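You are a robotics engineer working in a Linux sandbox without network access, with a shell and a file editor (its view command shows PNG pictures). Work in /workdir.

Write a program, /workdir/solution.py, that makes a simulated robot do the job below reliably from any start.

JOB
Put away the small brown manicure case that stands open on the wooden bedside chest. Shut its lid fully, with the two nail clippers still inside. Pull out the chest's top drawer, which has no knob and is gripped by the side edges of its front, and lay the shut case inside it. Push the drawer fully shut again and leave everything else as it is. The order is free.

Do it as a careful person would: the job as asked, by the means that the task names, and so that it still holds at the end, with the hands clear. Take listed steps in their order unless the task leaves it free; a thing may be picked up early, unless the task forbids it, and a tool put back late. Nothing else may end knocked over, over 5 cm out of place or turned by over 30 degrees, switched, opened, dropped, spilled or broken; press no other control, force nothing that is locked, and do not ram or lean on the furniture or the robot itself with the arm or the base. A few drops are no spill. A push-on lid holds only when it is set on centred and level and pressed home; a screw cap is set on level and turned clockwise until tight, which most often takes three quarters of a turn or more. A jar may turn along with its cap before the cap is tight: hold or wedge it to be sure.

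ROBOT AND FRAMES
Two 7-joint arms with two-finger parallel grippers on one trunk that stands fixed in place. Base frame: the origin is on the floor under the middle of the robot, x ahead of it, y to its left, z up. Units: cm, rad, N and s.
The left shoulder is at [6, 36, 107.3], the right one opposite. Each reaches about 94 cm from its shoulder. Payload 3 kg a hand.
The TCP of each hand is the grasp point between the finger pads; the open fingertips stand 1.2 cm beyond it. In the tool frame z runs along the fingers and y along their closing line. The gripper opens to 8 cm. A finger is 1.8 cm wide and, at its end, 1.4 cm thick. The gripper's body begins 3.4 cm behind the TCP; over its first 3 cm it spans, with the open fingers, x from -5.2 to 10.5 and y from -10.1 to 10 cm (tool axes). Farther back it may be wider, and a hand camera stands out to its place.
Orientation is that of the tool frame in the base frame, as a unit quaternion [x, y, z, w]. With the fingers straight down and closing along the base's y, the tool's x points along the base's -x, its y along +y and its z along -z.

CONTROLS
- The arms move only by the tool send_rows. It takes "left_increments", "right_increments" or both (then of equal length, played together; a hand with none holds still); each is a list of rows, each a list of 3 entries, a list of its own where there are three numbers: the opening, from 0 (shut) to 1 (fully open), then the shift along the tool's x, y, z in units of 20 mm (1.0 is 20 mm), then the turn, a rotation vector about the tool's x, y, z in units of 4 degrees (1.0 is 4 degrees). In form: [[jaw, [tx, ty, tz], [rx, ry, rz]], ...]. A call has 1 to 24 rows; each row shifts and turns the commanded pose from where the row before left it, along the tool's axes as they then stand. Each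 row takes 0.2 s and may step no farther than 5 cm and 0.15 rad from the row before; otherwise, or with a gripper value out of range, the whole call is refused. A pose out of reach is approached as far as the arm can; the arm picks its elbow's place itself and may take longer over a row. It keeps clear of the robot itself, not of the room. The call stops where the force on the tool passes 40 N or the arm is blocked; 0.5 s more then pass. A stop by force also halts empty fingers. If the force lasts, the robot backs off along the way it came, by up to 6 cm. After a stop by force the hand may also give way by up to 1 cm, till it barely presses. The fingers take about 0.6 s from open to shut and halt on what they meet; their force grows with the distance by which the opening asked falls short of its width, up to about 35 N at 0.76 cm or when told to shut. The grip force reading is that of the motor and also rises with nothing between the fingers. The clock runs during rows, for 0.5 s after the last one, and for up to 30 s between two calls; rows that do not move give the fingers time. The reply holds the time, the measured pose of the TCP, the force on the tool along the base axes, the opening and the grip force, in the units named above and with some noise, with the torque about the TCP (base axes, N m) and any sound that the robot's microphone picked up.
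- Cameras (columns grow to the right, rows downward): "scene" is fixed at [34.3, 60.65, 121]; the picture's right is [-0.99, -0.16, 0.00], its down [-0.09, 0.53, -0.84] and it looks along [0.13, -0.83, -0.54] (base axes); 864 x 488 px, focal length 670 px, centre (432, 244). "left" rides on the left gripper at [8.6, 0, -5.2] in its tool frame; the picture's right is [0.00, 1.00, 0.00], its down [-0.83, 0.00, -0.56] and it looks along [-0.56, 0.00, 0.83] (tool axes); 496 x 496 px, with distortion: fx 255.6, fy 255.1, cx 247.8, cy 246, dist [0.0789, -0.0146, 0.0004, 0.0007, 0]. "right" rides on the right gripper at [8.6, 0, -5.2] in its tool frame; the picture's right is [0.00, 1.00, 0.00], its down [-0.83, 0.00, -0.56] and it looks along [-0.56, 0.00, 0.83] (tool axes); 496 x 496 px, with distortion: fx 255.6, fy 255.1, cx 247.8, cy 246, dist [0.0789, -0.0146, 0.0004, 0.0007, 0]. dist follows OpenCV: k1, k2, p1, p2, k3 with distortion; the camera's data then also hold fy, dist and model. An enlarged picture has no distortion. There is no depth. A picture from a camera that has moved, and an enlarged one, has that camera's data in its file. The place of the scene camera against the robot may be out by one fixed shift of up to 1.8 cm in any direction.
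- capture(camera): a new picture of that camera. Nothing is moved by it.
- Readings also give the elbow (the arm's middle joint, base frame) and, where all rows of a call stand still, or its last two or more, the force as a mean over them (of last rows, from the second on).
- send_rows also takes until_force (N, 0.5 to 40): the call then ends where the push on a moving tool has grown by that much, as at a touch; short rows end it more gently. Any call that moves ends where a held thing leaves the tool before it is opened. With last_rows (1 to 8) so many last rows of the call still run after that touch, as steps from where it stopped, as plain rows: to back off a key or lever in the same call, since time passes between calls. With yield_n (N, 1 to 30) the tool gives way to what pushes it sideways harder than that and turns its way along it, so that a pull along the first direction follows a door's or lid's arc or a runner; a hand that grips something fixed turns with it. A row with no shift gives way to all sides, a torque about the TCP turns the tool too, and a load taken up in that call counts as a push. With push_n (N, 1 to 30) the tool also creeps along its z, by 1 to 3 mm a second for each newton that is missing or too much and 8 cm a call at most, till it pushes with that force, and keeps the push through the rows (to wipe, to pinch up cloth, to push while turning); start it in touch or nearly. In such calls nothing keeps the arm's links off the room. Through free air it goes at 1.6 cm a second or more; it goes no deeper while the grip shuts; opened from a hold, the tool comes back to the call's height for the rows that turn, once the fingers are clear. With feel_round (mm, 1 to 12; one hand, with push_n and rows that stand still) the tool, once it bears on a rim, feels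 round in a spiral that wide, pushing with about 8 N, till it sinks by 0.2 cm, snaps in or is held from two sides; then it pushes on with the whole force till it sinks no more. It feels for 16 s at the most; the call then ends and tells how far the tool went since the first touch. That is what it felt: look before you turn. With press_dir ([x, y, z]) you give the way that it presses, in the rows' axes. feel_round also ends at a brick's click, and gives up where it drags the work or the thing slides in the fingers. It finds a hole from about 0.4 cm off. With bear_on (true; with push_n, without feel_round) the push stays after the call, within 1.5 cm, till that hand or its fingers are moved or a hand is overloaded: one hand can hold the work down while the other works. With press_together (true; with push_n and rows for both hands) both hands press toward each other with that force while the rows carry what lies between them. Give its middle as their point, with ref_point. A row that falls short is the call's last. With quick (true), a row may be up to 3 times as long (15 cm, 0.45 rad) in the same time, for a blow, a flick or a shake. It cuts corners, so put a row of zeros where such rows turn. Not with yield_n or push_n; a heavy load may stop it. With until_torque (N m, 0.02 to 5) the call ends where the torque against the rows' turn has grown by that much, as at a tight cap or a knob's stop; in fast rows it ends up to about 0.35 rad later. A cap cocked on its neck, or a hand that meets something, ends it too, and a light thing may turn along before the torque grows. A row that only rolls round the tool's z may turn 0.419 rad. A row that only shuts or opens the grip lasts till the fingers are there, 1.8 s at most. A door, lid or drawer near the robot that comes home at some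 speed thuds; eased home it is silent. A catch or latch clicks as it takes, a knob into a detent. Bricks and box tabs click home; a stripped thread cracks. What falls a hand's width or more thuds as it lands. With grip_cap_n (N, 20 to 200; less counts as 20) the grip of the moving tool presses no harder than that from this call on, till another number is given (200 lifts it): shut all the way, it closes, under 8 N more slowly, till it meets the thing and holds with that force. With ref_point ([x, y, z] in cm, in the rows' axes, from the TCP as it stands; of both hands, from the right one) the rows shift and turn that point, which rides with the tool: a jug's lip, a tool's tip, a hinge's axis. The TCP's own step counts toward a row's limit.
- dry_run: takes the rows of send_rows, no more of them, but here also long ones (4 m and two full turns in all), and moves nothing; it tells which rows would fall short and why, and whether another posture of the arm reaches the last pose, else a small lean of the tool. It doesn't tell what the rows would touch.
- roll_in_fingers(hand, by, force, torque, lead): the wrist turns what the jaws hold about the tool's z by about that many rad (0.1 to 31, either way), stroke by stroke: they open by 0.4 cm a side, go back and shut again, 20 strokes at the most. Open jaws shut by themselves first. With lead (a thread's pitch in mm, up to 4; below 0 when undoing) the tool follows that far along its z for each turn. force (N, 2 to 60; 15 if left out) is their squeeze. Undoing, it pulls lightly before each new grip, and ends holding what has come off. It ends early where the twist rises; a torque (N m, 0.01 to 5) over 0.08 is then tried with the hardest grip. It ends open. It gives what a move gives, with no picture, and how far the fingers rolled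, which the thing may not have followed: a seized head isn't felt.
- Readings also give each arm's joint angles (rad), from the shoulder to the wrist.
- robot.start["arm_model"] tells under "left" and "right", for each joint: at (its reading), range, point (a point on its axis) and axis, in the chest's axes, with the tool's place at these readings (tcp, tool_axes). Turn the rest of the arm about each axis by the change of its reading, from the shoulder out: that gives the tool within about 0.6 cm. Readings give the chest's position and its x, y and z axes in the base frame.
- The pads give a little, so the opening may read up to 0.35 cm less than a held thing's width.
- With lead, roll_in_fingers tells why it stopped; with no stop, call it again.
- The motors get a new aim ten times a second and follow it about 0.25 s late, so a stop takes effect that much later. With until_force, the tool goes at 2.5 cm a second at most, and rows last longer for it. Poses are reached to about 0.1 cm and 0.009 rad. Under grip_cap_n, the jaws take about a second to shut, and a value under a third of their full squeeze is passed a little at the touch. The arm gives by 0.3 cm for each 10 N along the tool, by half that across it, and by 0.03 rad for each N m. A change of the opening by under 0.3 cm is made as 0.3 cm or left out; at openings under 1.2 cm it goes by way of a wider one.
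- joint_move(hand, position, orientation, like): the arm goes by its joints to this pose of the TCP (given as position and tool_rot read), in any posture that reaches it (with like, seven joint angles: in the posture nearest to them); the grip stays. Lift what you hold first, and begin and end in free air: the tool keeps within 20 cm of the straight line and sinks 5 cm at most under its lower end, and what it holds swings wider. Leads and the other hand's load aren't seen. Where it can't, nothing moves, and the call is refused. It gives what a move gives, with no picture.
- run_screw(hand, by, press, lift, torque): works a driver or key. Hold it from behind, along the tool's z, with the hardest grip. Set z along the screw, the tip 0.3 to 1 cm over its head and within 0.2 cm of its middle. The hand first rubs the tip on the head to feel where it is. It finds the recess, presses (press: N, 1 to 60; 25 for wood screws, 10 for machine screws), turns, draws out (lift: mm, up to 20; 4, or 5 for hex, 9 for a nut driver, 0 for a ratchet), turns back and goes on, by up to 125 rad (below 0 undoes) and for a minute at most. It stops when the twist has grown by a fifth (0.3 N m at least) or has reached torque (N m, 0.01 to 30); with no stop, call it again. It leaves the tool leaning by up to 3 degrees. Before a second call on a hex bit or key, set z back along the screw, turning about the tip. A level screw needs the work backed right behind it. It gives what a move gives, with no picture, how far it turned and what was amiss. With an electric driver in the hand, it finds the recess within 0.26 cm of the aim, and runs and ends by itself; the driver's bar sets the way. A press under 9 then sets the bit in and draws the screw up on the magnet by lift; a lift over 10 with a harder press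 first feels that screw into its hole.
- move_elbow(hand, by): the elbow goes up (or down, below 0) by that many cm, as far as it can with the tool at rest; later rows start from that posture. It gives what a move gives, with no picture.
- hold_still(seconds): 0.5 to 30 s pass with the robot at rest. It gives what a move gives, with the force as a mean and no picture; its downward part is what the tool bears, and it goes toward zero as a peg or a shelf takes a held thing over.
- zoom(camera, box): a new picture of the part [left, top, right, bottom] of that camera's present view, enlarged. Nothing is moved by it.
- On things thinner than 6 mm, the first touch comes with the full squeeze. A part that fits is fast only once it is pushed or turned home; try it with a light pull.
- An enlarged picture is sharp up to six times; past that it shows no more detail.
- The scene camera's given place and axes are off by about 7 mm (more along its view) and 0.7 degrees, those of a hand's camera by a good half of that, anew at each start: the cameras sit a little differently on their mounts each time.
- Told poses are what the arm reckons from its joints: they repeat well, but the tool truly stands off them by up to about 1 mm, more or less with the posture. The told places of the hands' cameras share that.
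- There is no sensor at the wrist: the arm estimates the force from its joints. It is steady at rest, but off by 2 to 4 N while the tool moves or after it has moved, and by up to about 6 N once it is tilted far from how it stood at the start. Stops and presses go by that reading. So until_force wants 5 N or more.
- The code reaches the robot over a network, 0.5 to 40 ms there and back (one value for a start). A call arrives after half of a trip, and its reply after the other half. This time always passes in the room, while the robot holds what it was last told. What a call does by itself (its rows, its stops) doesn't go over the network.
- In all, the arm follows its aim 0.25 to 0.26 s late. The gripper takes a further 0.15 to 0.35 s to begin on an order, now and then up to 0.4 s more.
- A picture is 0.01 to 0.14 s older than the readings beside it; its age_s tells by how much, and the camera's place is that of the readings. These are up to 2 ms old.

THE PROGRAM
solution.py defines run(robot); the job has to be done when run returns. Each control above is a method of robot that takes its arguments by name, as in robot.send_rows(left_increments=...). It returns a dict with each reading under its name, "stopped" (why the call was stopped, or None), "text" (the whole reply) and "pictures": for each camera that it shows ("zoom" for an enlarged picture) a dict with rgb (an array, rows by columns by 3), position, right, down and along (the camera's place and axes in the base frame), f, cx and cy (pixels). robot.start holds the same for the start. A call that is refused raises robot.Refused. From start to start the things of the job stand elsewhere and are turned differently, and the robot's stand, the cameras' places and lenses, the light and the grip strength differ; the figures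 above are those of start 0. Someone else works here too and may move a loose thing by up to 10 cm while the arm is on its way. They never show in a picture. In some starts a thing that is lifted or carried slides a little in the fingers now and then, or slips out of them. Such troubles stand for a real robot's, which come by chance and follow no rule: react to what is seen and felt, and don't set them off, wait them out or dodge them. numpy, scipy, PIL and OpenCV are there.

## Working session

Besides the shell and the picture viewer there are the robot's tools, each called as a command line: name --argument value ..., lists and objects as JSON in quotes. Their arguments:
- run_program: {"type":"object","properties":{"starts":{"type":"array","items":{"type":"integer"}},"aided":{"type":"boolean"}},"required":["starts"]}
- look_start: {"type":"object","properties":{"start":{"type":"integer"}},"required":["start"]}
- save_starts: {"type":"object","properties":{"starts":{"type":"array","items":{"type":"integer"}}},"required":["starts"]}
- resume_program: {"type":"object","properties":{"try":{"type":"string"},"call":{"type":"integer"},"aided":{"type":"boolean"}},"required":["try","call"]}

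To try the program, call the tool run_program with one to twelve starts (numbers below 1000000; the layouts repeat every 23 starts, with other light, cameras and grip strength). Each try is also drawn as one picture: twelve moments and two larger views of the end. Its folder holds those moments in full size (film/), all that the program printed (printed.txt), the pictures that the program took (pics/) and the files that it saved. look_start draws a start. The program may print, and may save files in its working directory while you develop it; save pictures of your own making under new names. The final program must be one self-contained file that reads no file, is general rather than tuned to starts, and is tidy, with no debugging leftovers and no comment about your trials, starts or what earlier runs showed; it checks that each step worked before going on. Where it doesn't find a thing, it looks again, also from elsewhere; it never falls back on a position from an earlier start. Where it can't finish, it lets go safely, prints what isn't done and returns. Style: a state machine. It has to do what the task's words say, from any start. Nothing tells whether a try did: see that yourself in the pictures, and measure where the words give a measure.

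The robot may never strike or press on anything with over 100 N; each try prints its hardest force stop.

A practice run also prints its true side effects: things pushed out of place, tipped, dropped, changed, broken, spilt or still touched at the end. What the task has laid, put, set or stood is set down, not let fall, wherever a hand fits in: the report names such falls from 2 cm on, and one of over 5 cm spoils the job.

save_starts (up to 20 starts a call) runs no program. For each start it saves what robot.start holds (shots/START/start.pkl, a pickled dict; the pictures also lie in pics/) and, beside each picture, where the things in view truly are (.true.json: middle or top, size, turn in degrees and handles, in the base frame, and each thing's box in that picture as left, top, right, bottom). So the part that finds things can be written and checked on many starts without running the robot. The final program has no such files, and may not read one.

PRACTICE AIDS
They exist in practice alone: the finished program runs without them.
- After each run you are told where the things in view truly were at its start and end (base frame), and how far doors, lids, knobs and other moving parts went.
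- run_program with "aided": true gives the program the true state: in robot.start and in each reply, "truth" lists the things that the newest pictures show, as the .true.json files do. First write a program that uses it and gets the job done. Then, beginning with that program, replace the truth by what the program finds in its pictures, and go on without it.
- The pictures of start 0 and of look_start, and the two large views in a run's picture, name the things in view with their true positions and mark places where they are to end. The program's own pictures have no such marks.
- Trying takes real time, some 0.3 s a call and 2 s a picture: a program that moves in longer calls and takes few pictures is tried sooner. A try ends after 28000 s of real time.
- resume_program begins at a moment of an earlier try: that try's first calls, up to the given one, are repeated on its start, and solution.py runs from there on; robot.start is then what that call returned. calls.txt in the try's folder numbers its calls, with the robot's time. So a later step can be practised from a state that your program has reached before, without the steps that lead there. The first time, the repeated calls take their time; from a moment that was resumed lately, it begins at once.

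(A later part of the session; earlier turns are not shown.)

run_program --starts '[703,704,705,706,707,708,709,710,711,712,713,714]'

```text
start 703: the program ran to its end; ended at 152 s after 72 calls; force stops 0; side effects: none; picture: runs/027_start703/film.png
truly, at the start (base frame, cm): brown manicure case lid middle [76.1, -45.4, 63.4], turned to 85.1 degrees (shut 0.0, open 180.0); bedside chest top drawer middle [88.9, -40.1, 47.0], slid to 0.0 (shut 0.0, open 33.0); manicure case middle [76.7, -41.9, 59.6], turned 170.0 degrees; brown set pusher elastic middle [76.4, -45.1, 65.2], slid to -0.0 (shut 0.0, open 0.6); brown set tweezers elastic middle [76.4, -45.3, 63.0], slid to -0.0 (shut 0.0, open 0.6); brown set file elastic middle [76.3, -45.3, 61.7], slid to -0.0 (shut 0.0, open 0.6); brown set small nail clipper lever middle [77.5, -43.4, 59.8], turned to -0.0 degrees (shut 0.0, open 174.0); brown set small nail clipper jaw middle [77.6, -43.4, 59.7], turned to -0.0 degrees (shut 0.0, open 2.0); drawer lock middle [71.4, -60.9, 52.9], turned to -0.0 degrees (shut 0.0, open 90.0); brown set small clipper elastic middle [77.9, -43.4, 59.7], slid to 0.24 (shut 0.0, open 0.6); small nail clipper middle [78.1, -43.5, 59.5], turned 170.0 degrees; brown case clasp button middle [77.3, -38.7, 59.9], slid to -0.0 (shut 0.0, open 0.2); brown set large nail clipper lever middle [78.0, -40.7, 59.8], turned to -0.0 degrees (shut 0.0, open 174.0); brown set spare elastic middle [78.2, -42.1, 59.4], slid to -0.0 (shut 0.0, open 0.6); brown set large nail clipper jaw middle [78.1, -40.7, 59.7], turned to -0.0 degrees (shut 0.0, open 2.0); brown set large clipper elastic middle [78.4, -40.8, 59.7], slid to 0.24 (shut 0.0, open 0.6)
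truly, at the end (base frame, cm): brown manicure case lid middle [85.8, -40.9, 46.1], turned to 1.0 degrees (shut 0.0, open 180.0); bedside chest top drawer middle [88.9, -40.1, 47.0], slid to -0.0 (shut 0.0, open 33.0); manicure case middle [85.8, -40.9, 44.8], turned -180.0 degrees; drawer lock middle [71.4, -60.9, 52.9], turned to -0.0 degrees (shut 0.0, open 90.0); brown set tweezers elastic middle [86.0, -41.2, 45.9], slid to -0.0 (shut 0.0, open 0.6); brown set file elastic middle [86.0, -42.5, 45.8], slid to -0.0 (shut 0.0, open 0.6); brown case clasp button middle [85.8, -37.7, 45.1], slid to -0.0 (shut 0.0, open 0.2); brown set large nail clipper lever middle [86.8, -39.5, 45.0], turned to -0.0 degrees (shut 0.0, open 174.0); brown set small nail clipper lever middle [86.8, -42.2, 45.0], turned to -0.0 degrees (shut 0.0, open 174.0); brown set large nail clipper jaw middle [86.9, -39.5, 44.9], turned to -0.0 degrees (shut 0.0, open 2.0); brown set small nail clipper jaw middle [86.9, -42.2, 44.9], turned to -0.0 degrees (shut 0.0, open 2.0); brown set large clipper elastic middle [87.2, -39.5, 44.9], slid to 0.24 (shut 0.0, open 0.6); brown set small clipper elastic middle [87.2, -42.2, 44.9], slid to 0.24 (shut 0.0, open 0.6); large nail clipper middle [87.4, -39.5, 44.7], turned -180.0 degrees; brown set spare elastic middle [87.2, -40.9, 44.6], slid to -0.0 (shut 0.0, open 0.6); small nail clipper middle [87.4, -42.2, 44.7], turned -180.0 degrees
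truly, parts that move: brown manicure case lid turns from 0 (shut) to 180 (open) degrees: 85.1 at the start, 0 to 85.1 on the way, 1 at the end; bedside chest top drawer slides from 0 (shut) to 330 (open) mm: 0 at the start, 0 to 253.2 on the way, -0 at the end; brown set pusher elastic slides from 0 (shut) to 6 (open) mm: -0 at the start, -0 to -0 on the way, -0 at the end; brown set tweezers elastic slides from 0 (shut) to 6 (open) mm: -0 at the start, -0 to -0 on the way, -0 at the end; brown set file elastic slides from 0 (shut) to 6 (open) mm: -0 at the start, -0 to -0 on the way, -0 at the end; brown set small nail clipper lever turns from 0 (shut) to 174 (open) degrees: -0 at the start, -0 to -0 on the way, -0 at the end; brown set small nail clipper jaw turns from 0 (shut) to 2 (open) degrees: -0 at the start, -0 to -0 on the way, -0 at the end; drawer lock turns from 0 (shut) to 90 (open) degrees: -0 at the start, -0 to -0 on the way, -0 at the end
The shut case lies in the shut drawer.

start 704: the program ran to its end; ended at 176 s after 80 calls; force stops 0; side effects: none; picture: runs/027_start704/film.png
truly, at the start (base frame, cm): brown manicure case lid middle [73.4, -24.6, 63.4], turned to 85.1 degrees (shut 0.0, open 180.0); bedside chest top drawer middle [78.9, -20.1, 47.0], slid to 0.0 (shut 0.0, open 33.0); manicure case middle [71.7, -21.5, 59.6], turned -152.0 degrees; drawer lock middle [61.4, -40.9, 52.9], turned to -0.0 degrees (shut 0.0, open 90.0); brown set ear pick elastic middle [73.4, -24.3, 64.2], slid to -0.0 (shut 0.0, open 0.6); brown set tweezers elastic middle [73.5, -24.4, 63.0], slid to -0.0 (shut 0.0, open 0.6); brown set file elastic middle [73.5, -24.5, 61.7], slid to -0.0 (shut 0.0, open 0.6); brown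 set small nail clipper lever middle [73.2, -22.2, 59.8], turned to -0.0 degrees (shut 0.0, open 174.0); brown set small nail clipper jaw middle [73.3, -22.2, 59.7], turned to -0.0 degrees (shut 0.0, open 2.0); brown set small clipper elastic middle [73.6, -22.0, 59.7], slid to 0.24 (shut 0.0, open 0.6); brown case clasp button middle [70.2, -18.7, 59.9], slid to -0.0 (shut 0.0, open 0.2); small nail clipper middle [73.8, -21.9, 59.5], turned -152.0 degrees; brown set large nail clipper lever middle [72.0, -19.8, 59.8], turned to -0.0 degrees (shut 0.0, open 174.0); brown set large nail clipper jaw middle [72.1, -19.7, 59.7], turned to -0.0 degrees (shut 0.0, open 2.0); brown set spare elastic middle [73.0, -20.8, 59.4], slid to -0.0 (shut 0.0, open 0.6); brown set large clipper elastic middle [72.4, -19.6, 59.7], slid to 0.24 (shut 0.0, open 0.6)
truly, at the end (base frame, cm): bedside chest top drawer middle [78.9, -20.1, 47.0], slid to 0.0 (shut 0.0, open 33.0)
truly, parts that move: brown manicure case lid turns from 0 (shut) to 180 (open) degrees: 85.1 at the start, -0 to 85.1 on the way, 1 at the end; bedside chest top drawer slides from 0 (shut) to 330 (open) mm: 0 at the start, 0 to 249.6 on the way, 0 at the end; drawer lock turns from 0 (shut) to 90 (open) degrees: -0 at the start, -0 to -0 on the way, -0 at the end; brown set ear pick elastic slides from 0 (shut) to 6 (open) mm: -0 at the start, -0 to -0 on the way, -0 at the end; brown set tweezers elastic slides from 0 (shut) to 6 (open) mm: -0 at the start, -0 to -0 on the way, -0 at the end; brown set file elastic slides from 0 (shut) to 6 (open) mm: -0 at the start, -0 to -0 on the way, -0 at the end; brown set small nail clipper lever turns from 0 (shut) to 174 (open) degrees: -0 at the start, -0 to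 -0 on the way, -0 at the end; brown set small nail clipper jaw turns from 0 (shut) to 2 (open) degrees: -0 at the start, -0 to -0 on the way, -0 at the end
The shut case lies in the shut drawer.

start 705: the program ran to its end; ended at 156 s after 75 calls; force stops 0; side effects: none; picture: runs/027_start705/film.png
truly, at the start (base frame, cm): brown manicure case lid middle [71.7, 13.8, 63.4], turned to 85.0 degrees (shut 0.0, open 180.0); bedside chest top drawer middle [84.2, 27.5, 47.0], slid to 0.0 (shut 0.0, open 33.0); manicure case middle [75.0, 15.1, 59.6], turned 111.0 degrees; brown case clasp button middle [78.0, 16.2, 59.9], slid to -0.0 (shut 0.0, open 0.2); brown set large nail clipper lever middle [76.7, 14.6, 59.8], turned to -0.0 degrees (shut 0.0, open 174.0); brown set large nail clipper jaw middle [76.7, 14.5, 59.7], turned to -0.0 degrees (shut 0.0, open 2.0); brown set large clipper elastic middle [76.8, 14.2, 59.7], slid to 0.24 (shut 0.0, open 0.6); large nail clipper middle [76.9, 14.0, 59.5], turned 111.0 degrees
truly, at the end (base frame, cm): brown manicure case lid middle [77.0, 30.1, 46.1], turned to 1.0 degrees (shut 0.0, open 180.0); bedside chest top drawer middle [84.2, 27.5, 47.0], slid to -0.0 (shut 0.0, open 33.0); manicure case middle [77.0, 30.1, 44.8], turned -135.0 degrees; drawer lock middle [86.4, 0.3, 52.9], turned to -0.0 degrees (shut 0.0, open 90.0); desk lamp middle [58.0, -74.9, 97.8], turned -37.0 degrees; brown case clasp button middle [74.7, 32.4, 45.1], slid to -0.0 (shut 0.0, open 0.2); desk lamp cord middle [70.8, -64.9, 78.4]
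truly, parts that move: brown manicure case lid turns from 0 (shut) to 180 (open) degrees: 85 at the start, 0 to 85 on the way, 1 at the end; bedside chest top drawer slides from 0 (shut) to 330 (open) mm: 0 at the start, 0 to 250.2 on the way, -0 at the end; brown case clasp button slides from 0 (shut) to 2 (open) mm: -0 at the start, -0 to -0 on the way, -0 at the end; brown set large nail clipper lever turns from 0 (shut) to 174 (open) degrees: -0 at the start, -0 to -0 on the way, -0 at the end; brown set large nail clipper jaw turns from 0 (shut) to 2 (open) degrees: -0 at the start, -0 to -0 on the way, -0 at the end; brown set large clipper elastic slides from 0 (shut) to 6 (open) mm: 2.4 at the start, 2.4 to 2.4 on the way, 2.4 at the end; drawer lock turns from 0 (shut) to 90 (open) degrees: -0 at the start, -0 to -0 on the way, -0 at the end; brown set ear pick elastic slides from 0 (shut) to 6 (open) mm: -0 at the start, -0 to -0 on the way, -0 at the end
The shut case lies in the shut drawer.

start 706: the program ran to its end; ended at 159 s after 73 calls; force stops 0; side effects: none; picture: runs/027_start706/film.png
truly, at the start (base frame, cm): brown manicure case lid middle [67.1, 4.2, 63.4], turned to 85.1 degrees (shut 0.0, open 180.0); bedside chest top drawer middle [77.1, 20.4, 47.0], slid to 0.0 (shut 0.0, open 33.0); manicure case middle [68.7, 7.4, 59.6], turned 153.0 degrees; brown set tweezers elastic middle [67.3, 4.3, 63.0], slid to -0.0 (shut 0.0, open 0.6); brown set file elastic middle [67.3, 4.2, 61.7], slid to -0.0 (shut 0.0, open 0.6); brown set small nail clipper lever middle [69.0, 5.8, 59.8], turned to -0.0 degrees (shut 0.0, open 174.0); brown set small clipper elastic middle [69.4, 5.6, 59.7], slid to 0.24 (shut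 0.0, open 0.6); brown set small nail clipper jaw middle [69.1, 5.7, 59.7], turned to -0.0 degrees (shut 0.0, open 2.0); small nail clipper middle [69.5, 5.5, 59.5], turned 153.0 degrees; brown set spare elastic middle [70.0, 6.7, 59.4], slid to -0.0 (shut 0.0, open 0.6); brown set large nail clipper lever middle [70.3, 8.2, 59.8], turned to -0.0 degrees (shut 0.0, open 174.0); brown set large clipper elastic middle [70.6, 8.0, 59.7], slid to 0.24 (shut 0.0, open 0.6); brown set large nail clipper jaw middle [70.3, 8.1, 59.7], turned to -0.0 degrees (shut 0.0, open 2.0); large nail clipper middle [70.8, 7.9, 59.5], turned 153.0 degrees; brown case clasp button middle [70.2, 10.3, 59.9], slid to -0.0 (shut 0.0, open 0.2); drawer lock middle [79.4, -6.7, 52.9], turned to -0.0 degrees (shut 0.0, open 90.0)
truly, at the end (base frame, cm): brown manicure case lid middle [72.3, 20.5, 46.1], turned to 1.0 degrees (shut 0.0, open 180.0); bedside chest top drawer middle [77.1, 20.4, 47.0], slid to -0.0 (shut 0.0, open 33.0); manicure case middle [72.2, 20.5, 44.8], turned -135.0 degrees; drawer lock middle [79.4, -6.7, 52.9], turned to -0.0 degrees (shut 0.0, open 90.0); brown case clasp button middle [70.0, 22.8, 45.1], slid to -0.0 (shut 0.0, open 0.2)
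truly, parts that move: brown manicure case lid turns from 0 (shut) to 180 (open) degrees: 85.1 at the start, 0 to 85.1 on the way, 1 at the end; bedside chest top drawer slides from 0 (shut) to 330 (open) mm: 0 at the start, 0 to 246.9 on the way, -0 at the end; brown set tweezers elastic slides from 0 (shut) to 6 (open) mm: -0 at the start, -0 to -0 on the way, -0 at the end; brown set file elastic slides from 0 (shut) to 6 (open) mm: -0 at the start, -0 to -0 on the way, -0 at the end; brown set small nail clipper lever turns from 0 (shut) to 174 (open) degrees: -0 at the start, -0 to -0 on the way, -0 at the end; brown set small clipper elastic slides from 0 (shut) to 6 (open) mm: 2.4 at the start, 2.4 to 2.4 on the way, 2.4 at the end; brown set small nail clipper jaw turns from 0 (shut) to 2 (open) degrees: -0 at the start, -0 to -0 on the way, -0 at the end; brown set spare elastic slides from 0 (shut) to 6 (open) mm: -0 at the start, -0 to -0 on the way, -0 at the end
The shut case lies in the shut drawer.

start 707: the program ran to its end; ended at 156 s after 72 calls; force stops 0; side effects: none; picture: runs/027_start707/film.png
truly, at the start (base frame, cm): brown manicure case lid middle [71.6, -19.6, 63.4], turned to 85.1 degrees (shut 0.0, open 180.0); bedside chest top drawer middle [78.9, -20.1, 47.0], slid to 0.0 (shut 0.0, open 33.0); manicure case middle [74.9, -20.9, 59.6], turned 68.0 degrees; drawer lock middle [61.3, -40.9, 52.9], turned to -0.0 degrees (shut 0.0, open 90.0); brown set small clipper elastic middle [73.2, -21.8, 59.7], slid to 0.24 (shut 0.0, open 0.6); small nail clipper middle [73.1, -21.9, 59.5], turned 68.0 degrees; brown set small nail clipper lever middle [73.3, -21.3, 59.8], turned to -0.0 degrees (shut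 0.0, open 174.0); brown set small nail clipper jaw middle [73.3, -21.4, 59.7], turned to -0.0 degrees (shut 0.0, open 2.0); brown set spare elastic middle [74.4, -22.2, 59.4], slid to -0.0 (shut 0.0, open 0.6); brown set large clipper elastic middle [75.7, -22.8, 59.7], slid to 0.24 (shut 0.0, open 0.6); large nail clipper middle [75.6, -23.0, 59.5], turned 68.0 degrees; brown set large nail clipper lever middle [75.8, -22.4, 59.8], turned to -0.0 degrees (shut 0.0, open 174.0); brown set large nail clipper jaw middle [75.8, -22.5, 59.7], turned to -0.0 degrees (shut 0.0, open 2.0); brown case clasp button middle [77.9, -22.1, 59.9], slid to -0.0 (shut 0.0, open 0.2); ear pick middle [87.0, -23.5, 59.2], turned -106.0 degrees
truly, at the end (base frame, cm): bedside chest top drawer middle [78.9, -20.1, 47.0], slid to -0.0 (shut 0.0, open 33.0); ear pick middle [87.0, -23.5, 59.2], turned -106.0 degrees
truly, parts that move: brown manicure case lid turns from 0 (shut) to 180 (open) degrees: 85.1 at the start, 0 to 85.1 on the way, 1 at the end; bedside chest top drawer slides from 0 (shut) to 330 (open) mm: 0 at the start, 0 to 249.1 on the way, -0 at the end; drawer lock turns from 0 (shut) to 90 (open) degrees: -0 at the start, -0 to -0 on the way, -0 at the end; brown set small clipper elastic slides from 0 (shut) to 6 (open) mm: 2.4 at the start, 2.4 to 2.4 on the way, 2.4 at the end; brown set small nail clipper lever turns from 0 (shut) to 174 (open) degrees: -0 at the start, -0 to -0 on the way, -0 at the end; brown set small nail clipper jaw turns from 0 (shut) to 2 (open) degrees: -0 at the start, -0 to -0 on the way, -0 at the end; brown set spare elastic slides from 0 (shut) to 6 (open) mm: -0 at the start, -0 to -0 on the way, -0 at the end; brown set large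 clipper elastic slides from 0 (shut) to 6 (open) mm: 2.4 at the start, 2.4 to 2.4 on the way, 2.4 at the end
The shut case lies in the shut drawer.

start 708: the program ran to its end; ended at 162 s after 75 calls; force stops 0; side effects: none; picture: runs/027_start708/film.png
truly, at the start (base frame, cm): brown manicure case lid middle [72.1, 17.3, 63.4], turned to 85.1 degrees (shut 0.0, open 180.0); bedside chest top drawer middle [77.1, 20.4, 47.0], slid to 0.0 (shut 0.0, open 33.0); manicure case middle [75.1, 15.4, 59.6], turned 57.0 degrees; drawer lock middle [79.4, -6.7, 52.9], turned to -0.0 degrees (shut 0.0, open 90.0); brown set large clipper elastic middle [75.4, 13.4, 59.7], slid to 0.24 (shut 0.0, open 0.6); large nail clipper middle [75.3, 13.2, 59.5], turned 57.0 degrees; brown set large nail clipper lever middle [75.6, 13.8, 59.8], turned to -0.0 degrees (shut 0.0, open 174.0); brown set large nail clipper jaw middle [75.6, 13.7, 59.7], turned to -0.0 degrees (shut 0.0, open 2.0); brown set spare elastic middle [74.3, 14.2, 59.4], slid to -0.0 (shut 0.0, open 0.6); brown set small clipper elastic middle [73.2, 14.9, 59.7], slid to 0.24 (shut 0.0, open 0.6); brown case clasp button middle [77.7, 13.6, 59.9], slid to -0.0 (shut 0.0, open 0.2); small nail clipper middle [73.1, 14.8, 59.5], turned 57.0 degrees; brown set small nail clipper lever middle [73.4, 15.3, 59.8], turned to -0.0 degrees (shut 0.0, open 174.0); brown set small nail clipper jaw middle [73.4, 15.2, 59.7], turned to -0.0 degrees (shut 0.0, open 2.0)
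truly, at the end (base frame, cm): brown manicure case lid middle [72.7, 20.4, 46.1], turned to 1.0 degrees (shut 0.0, open 180.0); bedside chest top drawer middle [77.1, 20.4, 47.0], slid to -0.0 (shut 0.0, open 33.0); manicure case middle [72.7, 20.4, 44.8], turned 45.0 degrees; drawer lock middle [79.4, -6.7, 52.9], turned to -0.0 degrees (shut 0.0, open 90.0)
truly, parts that move: brown manicure case lid turns from 0 (shut) to 180 (open) degrees: 85.1 at the start, -0 to 85.1 on the way, 1 at the end; bedside chest top drawer slides from 0 (shut) to 330 (open) mm: 0 at the start, 0 to 245.3 on the way, -0 at the end; drawer lock turns from 0 (shut) to 90 (open) degrees: -0 at the start, -0 to -0 on the way, -0 at the end; brown set large clipper elastic slides from 0 (shut) to 6 (open) mm: 2.4 at the start, 2.4 to 2.4 on the way, 2.4 at the end; brown set large nail clipper lever turns from 0 (shut) to 174 (open) degrees: -0 at the start, -0 to -0 on the way, -0 at the end; brown set large nail clipper jaw turns from 0 (shut) to 2 (open) degrees: -0 at the start, -0 to -0 on the way, -0 at the end; brown set spare elastic slides from 0 (shut) to 6 (open) mm: -0 at the start, -0 to -0 on the way, -0 at the end; brown set small clipper elastic slides from 0 (shut) to 6 (open) mm: 2.4 at the start, 2.4 to 2.4 on the way, 2.4 at the end
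The shut case lies in the shut drawer.

start 709: the program ran to its end; ended at 154 s after 73 calls; force stops 0; side effects: none; picture: runs/027_start709/film.png
truly, at the start (base frame, cm): brown manicure case lid middle [81.7, 21.8, 63.4], turned to 85.1 degrees (shut 0.0, open 180.0); bedside chest top drawer middle [84.2, 27.5, 47.0], slid to 0.0 (shut 0.0, open 33.0); manicure case middle [81.3, 18.3, 59.6], turned -7.0 degrees; brown set pusher elastic middle [81.5, 21.5, 65.2], slid to -0.0 (shut 0.0, open 0.6); brown set ear pick elastic middle [81.5, 21.6, 64.2], slid to -0.0 (shut 0.0, open 0.6); brown set tweezers elastic middle [81.5, 21.7, 63.0], slid to -0.0 (shut 0.0, open 0.6)
truly, at the end (base frame, cm): brown manicure case lid middle [79.9, 28.4, 46.1], turned to 1.0 degrees (shut 0.0, open 180.0); bedside chest top drawer middle [84.2, 27.5, 47.0], slid to -0.0 (shut 0.0, open 33.0); manicure case middle [79.9, 28.4, 44.8], turned 44.0 degrees; drawer lock middle [86.4, 0.4, 52.9], turned to -0.0 degrees (shut 0.0, open 90.0); desk lamp middle [58.1, -74.9, 97.8], turned -37.0 degrees; desk lamp cord middle [70.9, -64.9, 78.4]
truly, parts that move: brown manicure case lid turns from 0 (shut) to 180 (open) degrees: 85.1 at the start, 0 to 85.1 on the way, 1 at the end; bedside chest top drawer slides from 0 (shut) to 330 (open) mm: 0 at the start, 0 to 250.8 on the way, -0 at the end; brown set pusher elastic slides from 0 (shut) to 6 (open) mm: -0 at the start, -0 to -0 on the way, -0 at the end; brown set ear pick elastic slides from 0 (shut) to 6 (open) mm: -0 at the start, -0 to -0 on the way, -0 at the end; brown set tweezers elastic slides from 0 (shut) to 6 (open) mm: -0 at the start, -0 to -0 on the way, -0 at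 the end; brown set file elastic slides from 0 (shut) to 6 (open) mm: -0 at the start, -0 to -0 on the way, -0 at the end; brown set small nail clipper lever turns from 0 (shut) to 174 (open) degrees: -0 at the start, -0 to -0 on the way, -0 at the end; brown set small clipper elastic slides from 0 (shut) to 6 (open) mm: 2.4 at the start, 2.4 to 2.4 on the way, 2.4 at the end
The shut case lies in the shut drawer.

start 710: the program ran to its end; ended at 192 s after 92 calls; force stops 0; side effects: case was dropped, not set down; manicure case was let fall 11 cm into its place; picture: runs/027_start710/film.png
truly, at the start (base frame, cm): brown manicure case lid middle [78.5, -22.8, 63.4], turned to 85.1 degrees (shut 0.0, open 180.0); bedside chest top drawer middle [78.9, -20.1, 47.0], slid to 0.0 (shut 0.0, open 33.0); manicure case middle [74.9, -22.6, 59.6], turned -94.0 degrees; drawer lock middle [61.4, -40.9, 52.9], turned to -0.0 degrees (shut 0.0, open 90.0); brown set pusher elastic middle [78.1, -22.6, 65.2], slid to -0.0 (shut 0.0, open 0.6); brown set large clipper elastic middle [73.7, -21.0, 59.7], slid to 0.24 (shut 0.0, open 0.6); brown set ear pick elastic middle [78.2, -22.6, 64.2], slid to -0.0 (shut 0.0, open 0.6); brown case clasp button middle [71.7, -22.4, 59.9], slid to -0.0 (shut 0.0, open 0.2); large nail clipper middle [73.7, -20.8, 59.5], turned -94.0 degrees; brown set large nail clipper lever middle [73.6, -21.5, 59.8], turned to -0.0 degrees (shut 0.0, open 174.0); brown set large nail clipper jaw middle [73.6, -21.3, 59.7], turned to -0.0 degrees (shut 0.0, open 2.0); brown set spare elastic middle [75.1, -21.1, 59.4], slid to -0.0 (shut 0.0, open 0.6); brown set tweezers elastic middle [78.3, -22.6, 63.0], slid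 to -0.0 (shut 0.0, open 0.6); brown set small clipper elastic middle [76.4, -21.2, 59.7], slid to 0.24 (shut 0.0, open 0.6); small nail clipper middle [76.4, -21.1, 59.5], turned -94.0 degrees; brown set small nail clipper lever middle [76.3, -21.7, 59.8], turned to -0.0 degrees (shut 0.0, open 174.0)
truly, at the end (base frame, cm): bedside chest top drawer middle [78.9, -20.1, 47.0], slid to 0.0 (shut 0.0, open 33.0)
truly, parts that move: brown manicure case lid turns from 0 (shut) to 180 (open) degrees: 85.1 at the start, 0 to 85.1 on the way, 1 at the end; bedside chest top drawer slides from 0 (shut) to 330 (open) mm: 0 at the start, 0 to 248.3 on the way, 0 at the end; drawer lock turns from 0 (shut) to 90 (open) degrees: -0 at the start, -0 to -0 on the way, -0 at the end; brown set pusher elastic slides from 0 (shut) to 6 (open) mm: -0 at the start, -0 to -0 on the way, -0 at the end; brown set large clipper elastic slides from 0 (shut) to 6 (open) mm: 2.4 at the start, 0.8 to 2.4 on the way, 1 at the end; brown set ear pick elastic slides from 0 (shut) to 6 (open) mm: -0 at the start, -0 to -0 on the way, -0 at the end; brown case clasp button slides from 0 (shut) to 2 (open) mm: -0 at the start, -0 to -0 on the way, -0 at the end; brown set large nail clipper lever turns from 0 (shut) to 174 (open) degrees: -0 at the start, -0 to 0.3 on the way, 0.3 at the end
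lay_case: the right arm stopped: stopped in row 14 (right hand): the held thing left the tool; the commanded pose is now the measured one
The shut case lies in the shut drawer.

start 711: the program ran to its end; ended at 185 s after 91 calls; force stops 0; side effects: none; picture: runs/027_start711/film.png
truly, at the start (base frame, cm): brown manicure case lid middle [81.5, -24.9, 63.4], turned to 85.1 degrees (shut 0.0, open 180.0); bedside chest top drawer middle [83.9, -25.1, 47.0], slid to 0.0 (shut 0.0, open 33.0); manicure case middle [78.4, -26.6, 59.6], turned -62.0 degrees; drawer lock middle [66.4, -45.9, 52.9], turned to -0.0 degrees (shut 0.0, open 90.0); brown case clasp button middle [75.6, -28.1, 59.9], slid to -0.0 (shut 0.0, open 0.2); brown set large nail clipper lever middle [76.7, -26.3, 59.8], turned to -0.0 degrees (shut 0.0, open 174.0); brown set large nail clipper jaw middle [76.6, -26.2, 59.7], turned to -0.0 degrees (shut 0.0, open 2.0); brown set large clipper elastic middle [76.5, -25.9, 59.7], slid to 0.24 (shut 0.0, open 0.6); large nail clipper middle [76.4, -25.8, 59.5], turned -62.0 degrees
truly, at the end (base frame, cm): bedside chest top drawer middle [83.9, -25.1, 47.0], slid to 0.0 (shut 0.0, open 33.0); drawer lock middle [66.4, -45.9, 52.9], turned to -0.0 degrees (shut 0.0, open 90.0); ear pick middle [91.5, -28.5, 59.2], turned -105.0 degrees
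truly, parts that move: brown manicure case lid turns from 0 (shut) to 180 (open) degrees: 85.1 at the start, 0 to 85.1 on the way, 1 at the end; bedside chest top drawer slides from 0 (shut) to 330 (open) mm: 0 at the start, 0 to 248.9 on the way, 0 at the end; drawer lock turns from 0 (shut) to 90 (open) degrees: -0 at the start, -0 to -0 on the way, -0 at the end; brown case clasp button slides from 0 (shut) to 2 (open) mm: -0 at the start, -0 to -0 on the way, -0 at the end; brown set large nail clipper lever turns from 0 (shut) to 174 (open) degrees: -0 at the start, -0 to -0 on the way, -0 at the end; brown set large nail clipper jaw turns from 0 (shut) to 2 (open) degrees: -0 at the start, -0 to -0 on the way, -0 at the end; brown set large clipper elastic slides from 0 (shut) to 6 (open) mm: 2.4 at the start, 2.4 to 2.4 on the way, 2.4 at the end; brown set small nail clipper lever turns from 0 (shut) to 174 (open) degrees: -0 at the start, -0 to -0 on the way, -0 at the end
lay_case: the right arm stopped: stopped in row 6 (right hand): the held thing left the tool; the commanded pose is now the measured one
The shut case lies in the shut drawer.

start 712: the program ran to its end; ended at 151 s after 73 calls; force stops 0; side effects: none; picture: runs/027_start712/film.png
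truly, at the start (base frame, cm): brown manicure case lid middle [76.0, 20.4, 63.4], turned to 85.1 degrees (shut 0.0, open 180.0); bedside chest top drawer middle [84.2, 27.5, 47.0], slid to 0.0 (shut 0.0, open 33.0); manicure case middle [75.8, 16.8, 59.6], turned -2.0 degrees; brown set pusher elastic middle [75.7, 20.0, 65.2], slid to -0.0 (shut 0.0, open 0.6); brown set ear pick elastic middle [75.7, 20.1, 64.2], slid to -0.0 (shut 0.0, open 0.6); brown set tweezers elastic middle [75.7, 20.2, 63.0], slid to -0.0 (shut 0.0, open 0.6); brown set file elastic middle [75.7, 20.3, 61.7], slid to -0.0 (shut 0.0, open 0.6); brown set small clipper elastic middle [74.4, 18.2, 59.7], slid to 0.24 (shut 0.0, open 0.6); small nail clipper middle [74.3, 18.2, 59.5], turned -2.0 degrees; brown set small nail clipper lever middle [74.9, 18.2, 59.8], turned to -0.0 degrees (shut 0.0, open 174.0); brown set small nail clipper jaw middle [74.8, 18.2, 59.7], turned to -0.0 degrees (shut 0.0, open 2.0); brown set spare elastic middle [74.4, 16.9, 59.4], slid to -0.0 (shut 0.0, open 0.6); brown set large clipper elastic middle [74.3, 15.5, 59.7], slid to 0.24 (shut 0.0, open 0.6); large nail clipper middle [74.1, 15.5, 59.5], turned -2.0 degrees; brown set large nail clipper lever middle [74.7, 15.5, 59.8], turned to -0.0 degrees (shut 0.0, open 174.0); brown set large nail clipper jaw middle [74.6, 15.5, 59.7], turned to -0.0 degrees (shut 0.0, open 2.0)
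truly, at the end (base frame, cm): brown manicure case lid middle [76.9, 30.3, 46.1], turned to 1.0 degrees (shut 0.0, open 180.0); bedside chest top drawer middle [84.2, 27.5, 47.0], slid to 0.0 (shut 0.0, open 33.0); manicure case middle [76.9, 30.3, 44.8], turned 45.0 degrees; drawer lock middle [86.4, 0.4, 52.9], turned to -0.0 degrees (shut 0.0, open 90.0); desk lamp middle [58.1, -74.9, 97.8], turned -37.0 degrees; desk lamp cord middle [70.9, -64.9, 78.4]; ear pick middle [95.6, 34.1, 59.2], turned -60.0 degrees
truly, parts that move: brown manicure case lid turns from 0 (shut) to 180 (open) degrees: 85.1 at the start, 0 to 85.1 on the way, 1 at the end; bedside chest top drawer slides from 0 (shut) to 330 (open) mm: 0 at the start, 0 to 247.6 on the way, 0 at the end; brown set pusher elastic slides from 0 (shut) to 6 (open) mm: -0 at the start, -0 to -0 on the way, -0 at the end; brown set ear pick elastic slides from 0 (shut) to 6 (open) mm: -0 at the start, -0 to -0 on the way, -0 at the end; brown set tweezers elastic slides from 0 (shut) to 6 (open) mm: -0 at the start, -0 to -0 on the way, -0 at the end; brown set file elastic slides from 0 (shut) to 6 (open) mm: -0 at the start, -0 to -0 on the way, -0 at the end; brown set small clipper elastic slides from 0 (shut) to 6 (open) mm: 2.4 at the start, 2.4 to 2.4 on the way, 2.4 at the end; brown set small nail clipper lever turns from 0 (shut) to 174 (open) degrees: -0 at the start, -0 to -0 on the way, -0 at the end
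The shut case lies in the shut drawer.

start 713: the program ran to its end; ended at 158 s after 74 calls; force stops 0; side effects: none; picture: runs/027_start713/film.png
truly, at the start (base frame, cm): brown manicure case lid middle [70.2, -23.9, 63.4], turned to 85.1 degrees (shut 0.0, open 180.0); bedside chest top drawer middle [78.9, -25.1, 47.0], slid to 0.0 (shut 0.0, open 33.0); manicure case middle [72.1, -26.9, 59.6], turned 32.0 degrees; brown set small nail clipper lever middle [70.5, -26.3, 59.8], turned to -0.0 degrees (shut 0.0, open 174.0); brown set small nail clipper jaw middle [70.4, -26.4, 59.7], turned to -0.0 degrees (shut 0.0, open 2.0); brown set small clipper elastic middle [70.1, -26.5, 59.7], slid to 0.24 (shut 0.0, open 0.6); brown set spare elastic middle [70.8, -27.6, 59.4], slid to -0.0 (shut 0.0, open 0.6); brown set large nail clipper lever middle [71.9, -28.6, 59.8], turned to -0.0 degrees (shut 0.0, open 174.0); brown set large nail clipper jaw middle [71.8, -28.7, 59.7], turned to -0.0 degrees (shut 0.0, open 2.0); brown set large clipper elastic middle [71.6, -28.8, 59.7], slid to 0.24 (shut 0.0, open 0.6); drawer lock middle [61.4, -45.9, 52.9], turned to -0.0 degrees (shut 0.0, open 90.0); ear pick middle [85.6, -28.5, 59.2], turned -105.0 degrees
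truly, at the end (base frame, cm): bedside chest top drawer middle [78.9, -25.1, 47.0], slid to -0.0 (shut 0.0, open 33.0); drawer lock middle [61.4, -45.9, 52.9], turned to -0.0 degrees (shut 0.0, open 90.0); ear pick middle [85.6, -28.5, 59.2], turned -105.0 degrees
truly, parts that move: brown manicure case lid turns from 0 (shut) to 180 (open) degrees: 85.1 at the start, 0 to 85.1 on the way, 1 at the end; bedside chest top drawer slides from 0 (shut) to 330 (open) mm: 0 at the start, 0 to 252.3 on the way, -0 at the end; brown set small nail clipper lever turns from 0 (shut) to 174 (open) degrees: -0 at the start, -0 to -0 on the way, -0 at the end; brown set small nail clipper jaw turns from 0 (shut) to 2 (open) degrees: -0 at the start, -0 to -0 on the way, -0 at the end; brown set small clipper elastic slides from 0 (shut) to 6 (open) mm: 2.4 at the start, 2.4 to 2.4 on the way, 2.4 at the end; brown set spare elastic slides from 0 (shut) to 6 (open) mm: -0 at the start, -0 to -0 on the way, -0 at the end; brown set large nail clipper lever turns from 0 (shut) to 174 (open) degrees: -0 at the start, -0 to -0 on the way, -0 at the end; brown set large nail clipper jaw turns from 0 (shut) to 2 (open) degrees: -0 at the start, -0 to -0 on the way, -0 at the end
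The shut case lies in the shut drawer.

start 714: the program ran to its end; ended at 159 s after 75 calls; force stops 0; side effects: none; picture: runs/027_start714/film.png
truly, at the start (base frame, cm): brown manicure case lid middle [65.6, -15.2, 63.4], turned to 85.1 degrees (shut 0.0, open 180.0); bedside chest top drawer middle [78.9, -15.1, 47.0], slid to 0.0 (shut 0.0, open 33.0); manicure case middle [65.0, -18.7, 59.6], turned -10.0 degrees; brown set pusher elastic middle [65.3, -15.5, 65.2], slid to -0.0 (shut 0.0, open 0.6); brown case clasp button middle [64.4, -21.9, 59.9], slid to -0.0 (shut 0.0, open 0.2); brown set ear pick elastic middle [65.3, -15.5, 64.2], slid to -0.0 (shut 0.0, open 0.6); brown set large nail clipper lever middle [63.7, -19.9, 59.8], turned to -0.0 degrees (shut 0.0, open 174.0); brown set large clipper elastic middle [63.3, -19.8, 59.7], slid to 0.24 (shut 0.0, open 0.6); brown set large nail clipper jaw middle [63.6, -19.9, 59.7], turned to -0.0 degrees (shut 0.0, open 2.0); large nail clipper middle [63.1, -19.8, 59.5], turned -10.0 degrees; brown set tweezers elastic middle [65.3, -15.3, 63.0], slid to -0.0 (shut 0.0, open 0.6); brown set spare elastic middle [63.5, -18.5, 59.4], slid to -0.0 (shut 0.0, open 0.6); brown set file elastic middle [65.4, -15.3, 61.7], slid to -0.0 (shut 0.0, open 0.6); brown set small nail clipper lever middle [64.2, -17.3, 59.8], turned to -0.0 degrees (shut 0.0, open 174.0); brown set small clipper elastic middle [63.8, -17.2, 59.7], slid to 0.24 (shut 0.0, open 0.6); brown set small nail clipper jaw middle [64.1, -17.2, 59.7], turned to -0.0 degrees (shut 0.0, open 2.0)
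truly, at the end (base frame, cm): bedside chest top drawer middle [78.9, -15.1, 47.0], slid to -0.0 (shut 0.0, open 33.0); drawer lock middle [61.4, -35.9, 52.9], turned to -0.0 degrees (shut 0.0, open 90.0); ear pick middle [92.7, -18.5, 59.2], turned -105.0 degrees
truly, parts that move: brown manicure case lid turns from 0 (shut) to 180 (open) degrees: 85.1 at the start, -0 to 85.1 on the way, 1 at the end; bedside chest top drawer slides from 0 (shut) to 330 (open) mm: 0 at the start, 0 to 249.7 on the way, -0 at the end; brown set pusher elastic slides from 0 (shut) to 6 (open) mm: -0 at the start, -0 to -0 on the way, -0 at the end; brown case clasp button slides from 0 (shut) to 2 (open) mm: -0 at the start, -0 to -0 on the way, -0 at the end; brown set ear pick elastic slides from 0 (shut) to 6 (open) mm: -0 at the start, -0 to -0 on the way, -0 at the end; brown set large nail clipper lever turns from 0 (shut) to 174 (open) degrees: -0 at the start, -0 to -0 on the way, -0 at the end; brown set large clipper elastic slides from 0 (shut) to 6 (open) mm: 2.4 at the start, 2.4 to 2.4 on the way, 2.4 at the end; brown set large nail clipper jaw turns from 0 (shut) to 2 (open) degrees: -0 at the start, -0 to -0 on the way, -0 at the end
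The shut case lies in the shut drawer.
```

```bash
cd /workdir/runs; for s in 710 711; do echo == $s; cat 027_start$s/printed.txt; sed -n '45,95p' 027_start$s/calls.txt | tr '\n' ';'; echo; ls 027_start$s/pics | tr '\n' ' '; echo; ls 027_start$s; done; grep -B6 -A6 EXC 018_start219/log.txt | sed -E 's/ q \[[^]]*\] el \[[^]]*\]//' | cut -c1-220
```

```text
== 710
lay_case: the right arm stopped: stopped in row 14 (right hand): the held thing left the tool; the commanded pose is now the measured one
The shut case lies in the shut drawer.
45 91.5 s send_rows;46 91.5 s capture;47 96.1 s send_rows;48 96.2 s capture;49 97.5 s send_rows;50 99.8 s send_rows;51 101.5 s send_rows;52 102.8 s send_rows;53 106.0 s send_rows;54 107.5 s send_rows;55 111.0 s send_rows;56 111.1 s capture;57 116.0 s send_rows;58 116.1 s capture;59 120.8 s send_rows;60 120.9 s capture;61 124.8 s send_rows;62 124.8 s capture;63 126.7 s send_rows;64 126.8 s capture;65 129.7 s send_rows;66 129.7 s capture;67 132.2 s send_rows;68 132.2 s capture;69 133.6 s send_rows;70 135.9 s send_rows;71 137.6 s send_rows;72 138.9 s send_rows;73 140.3 s send_rows;74 141.3 s send_rows;75 146.3 s send_rows;76 147.4 s send_rows;77 148.6 s send_rows;78 152.3 s send_rows;79 152.3 s capture;80 155.3 s send_rows;81 155.3 s capture;82 161.3 s send_rows;83 164.1 s send_rows;84 165.8 s send_rows;85 168.6 s send_rows;86 171.5 s send_rows;87 176.8 s send_rows;88 181.7 s send_rows;89 186.6 s send_rows;90 189.2 s send_rows;91 190.3 s send_rows;92 192.4 s send_rows;
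000_left.json 000_left.png 000_right.json 000_right.png 000_scene.json 000_scene.png 006_right.json 006_right.png 009_right.json 009_right.png 011_right.json 011_right.png 014_right.json 014_right.png 016_right.json 016_right.png 025_right.json 025_right.png 027_right.json 027_right.png 031_left.json 031_left.png 057_right.json 057_right.png 060_right.json 060_right.png 062_right.json 062_right.png 073_right.json 073_right.png 075_right.json 075_right.png 078_right.json 078_right.png 080_right.json 080_right.png 082_right.json 082_right.png 085_right.json 085_right.png 087_right.json 087_right.png 100_right.json 100_right.png 103_right.json 103_right.png 
calls.txt
film
film.png
pics
printed.txt
solution.py
== 711
lay_case: the right arm stopped: stopped in row 6 (right hand): the held thing left the tool; the commanded pose is now the measured one
The shut case lies in the shut drawer.
45 95.5 s send_rows;46 95.5 s capture;47 99.2 s send_rows;48 99.2 s capture;49 101.9 s send_rows;50 102.0 s capture;51 103.3 s send_rows;52 105.7 s send_rows;53 107.3 s send_rows;54 108.6 s send_rows;55 110.4 s send_rows;56 111.7 s send_rows;57 114.6 s send_rows;58 114.6 s capture;59 119.6 s send_rows;60 119.6 s capture;61 121.9 s send_rows;62 121.9 s capture;63 124.9 s send_rows;64 124.9 s capture;65 127.0 s send_rows;66 127.0 s capture;67 128.4 s send_rows;68 130.7 s send_rows;69 132.6 s send_rows;70 133.9 s send_rows;71 136.2 s send_rows;72 138.2 s send_rows;73 143.3 s send_rows;74 144.4 s send_rows;75 145.5 s send_rows;76 149.1 s send_rows;77 149.1 s capture;78 152.1 s send_rows;79 152.1 s capture;80 153.7 s send_rows;81 155.7 s joint_move;82 157.6 s send_rows;83 159.1 s send_rows;84 161.8 s send_rows;85 164.8 s send_rows;86 170.1 s send_rows;87 175.1 s send_rows;88 179.6 s send_rows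;89 181.8 s send_rows;90 183.1 s send_rows;91 185.2 s send_rows;
000_left.json 000_left.png 000_right.json 000_right.png 000_scene.json 000_scene.png 004_right.json 004_right.png 006_right.json 006_right.png 009_right.json 009_right.png 012_right.json 012_right.png 014_right.json 014_right.png 023_right.json 023_right.png 025_right.json 025_right.png 029_left.json 029_left.png 060_right.json 060_right.png 063_right.json 063_right.png 065_right.json 065_right.png 075_right.json 075_right.png 078_right.json 078_right.png 080_right.json 080_right.png 082_right.json 082_right.png 085_right.json 085_right.png 098_right.json 098_right.png 101_right.json 101_right.png 
calls.txt
film
film.png
pics
printed.txt
solution.py
```

View /workdir/runs/027_start710/film.png

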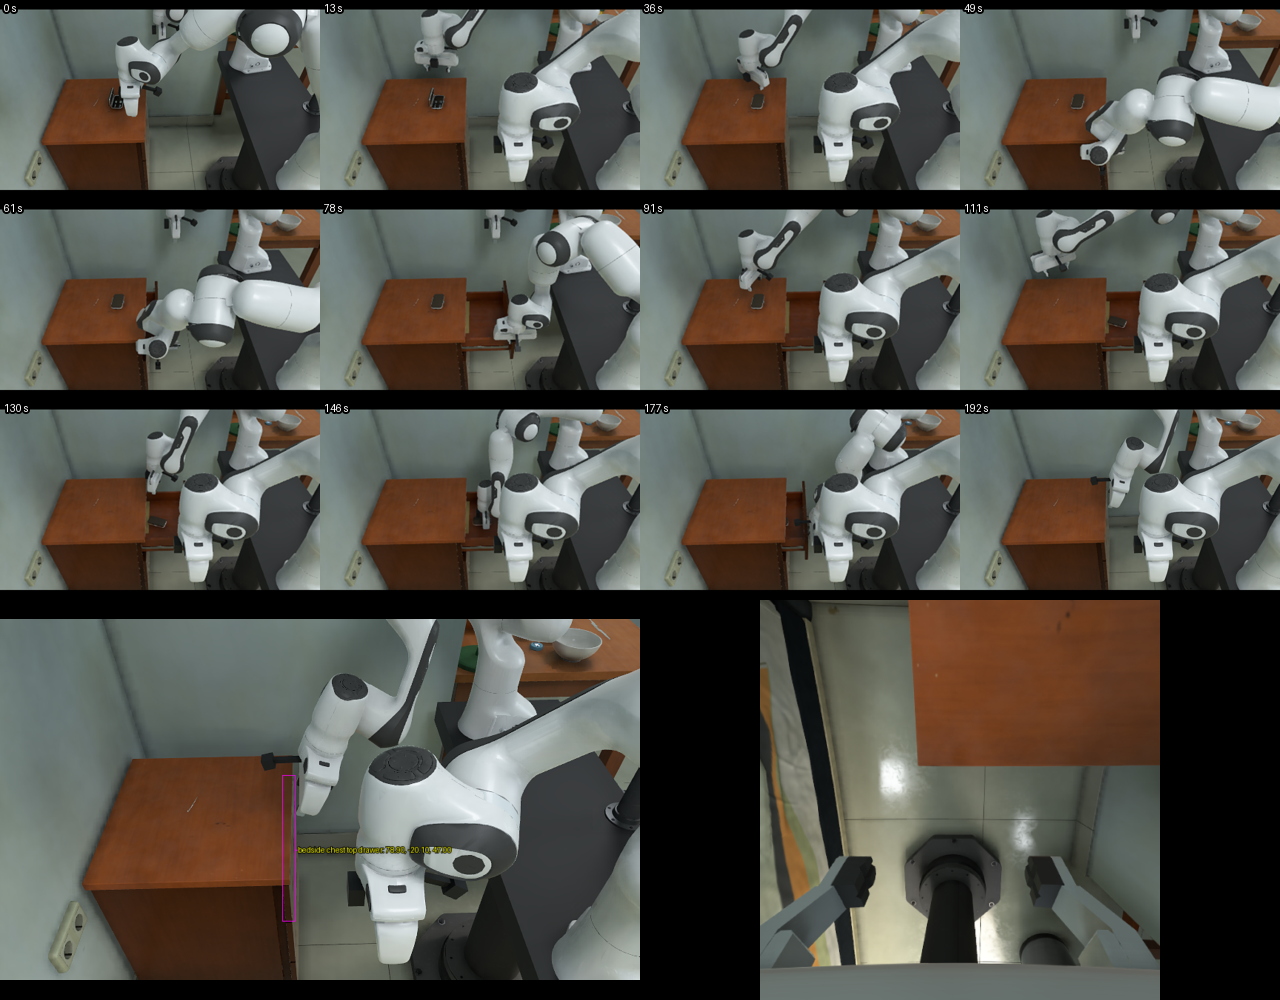

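```bash
cd /workdir/dev; cat > slip.py <<'E'
import numpy as np
from scipy.spatial.transform import Rotation
def run(robot):
    st=robot.start; h='right'
    R=Rotation.from_quat(st[h+'_tool_rot']).as_matrix()
    def show(tag,d):
        c=robot.capture(camera=h); T={t['name']:t for t in c.get('truth',[])}
        t=T.get('manicure case'); p=np.array(d[h+'_position'])
        print(tag,d['time_s'],p,'o',d[h+'_opening'],'grip',d[h+'_finger_force'],'F',d[h+'_force'],d['stopped'],t and (np.round((np.array(t['centre'])-p)@R,2).tolist(),t['yaw'],t.get('tilt')))
    def go(v,n):
        return robot.send_rows(right_increments=[[0,(np.array(v)/n@R/2).tolist(),[0,0,0]]]*n)
    print(st['text'])
    show('grip',st)
    show('lift',go([0,0,2.5],4))
    for i in range(6): show('carry',go([-2,0,0],1))
    show('down',go([0,0,-2.4],4))
E
cp slip.py ../solution.py
```

```text
(no output)
```

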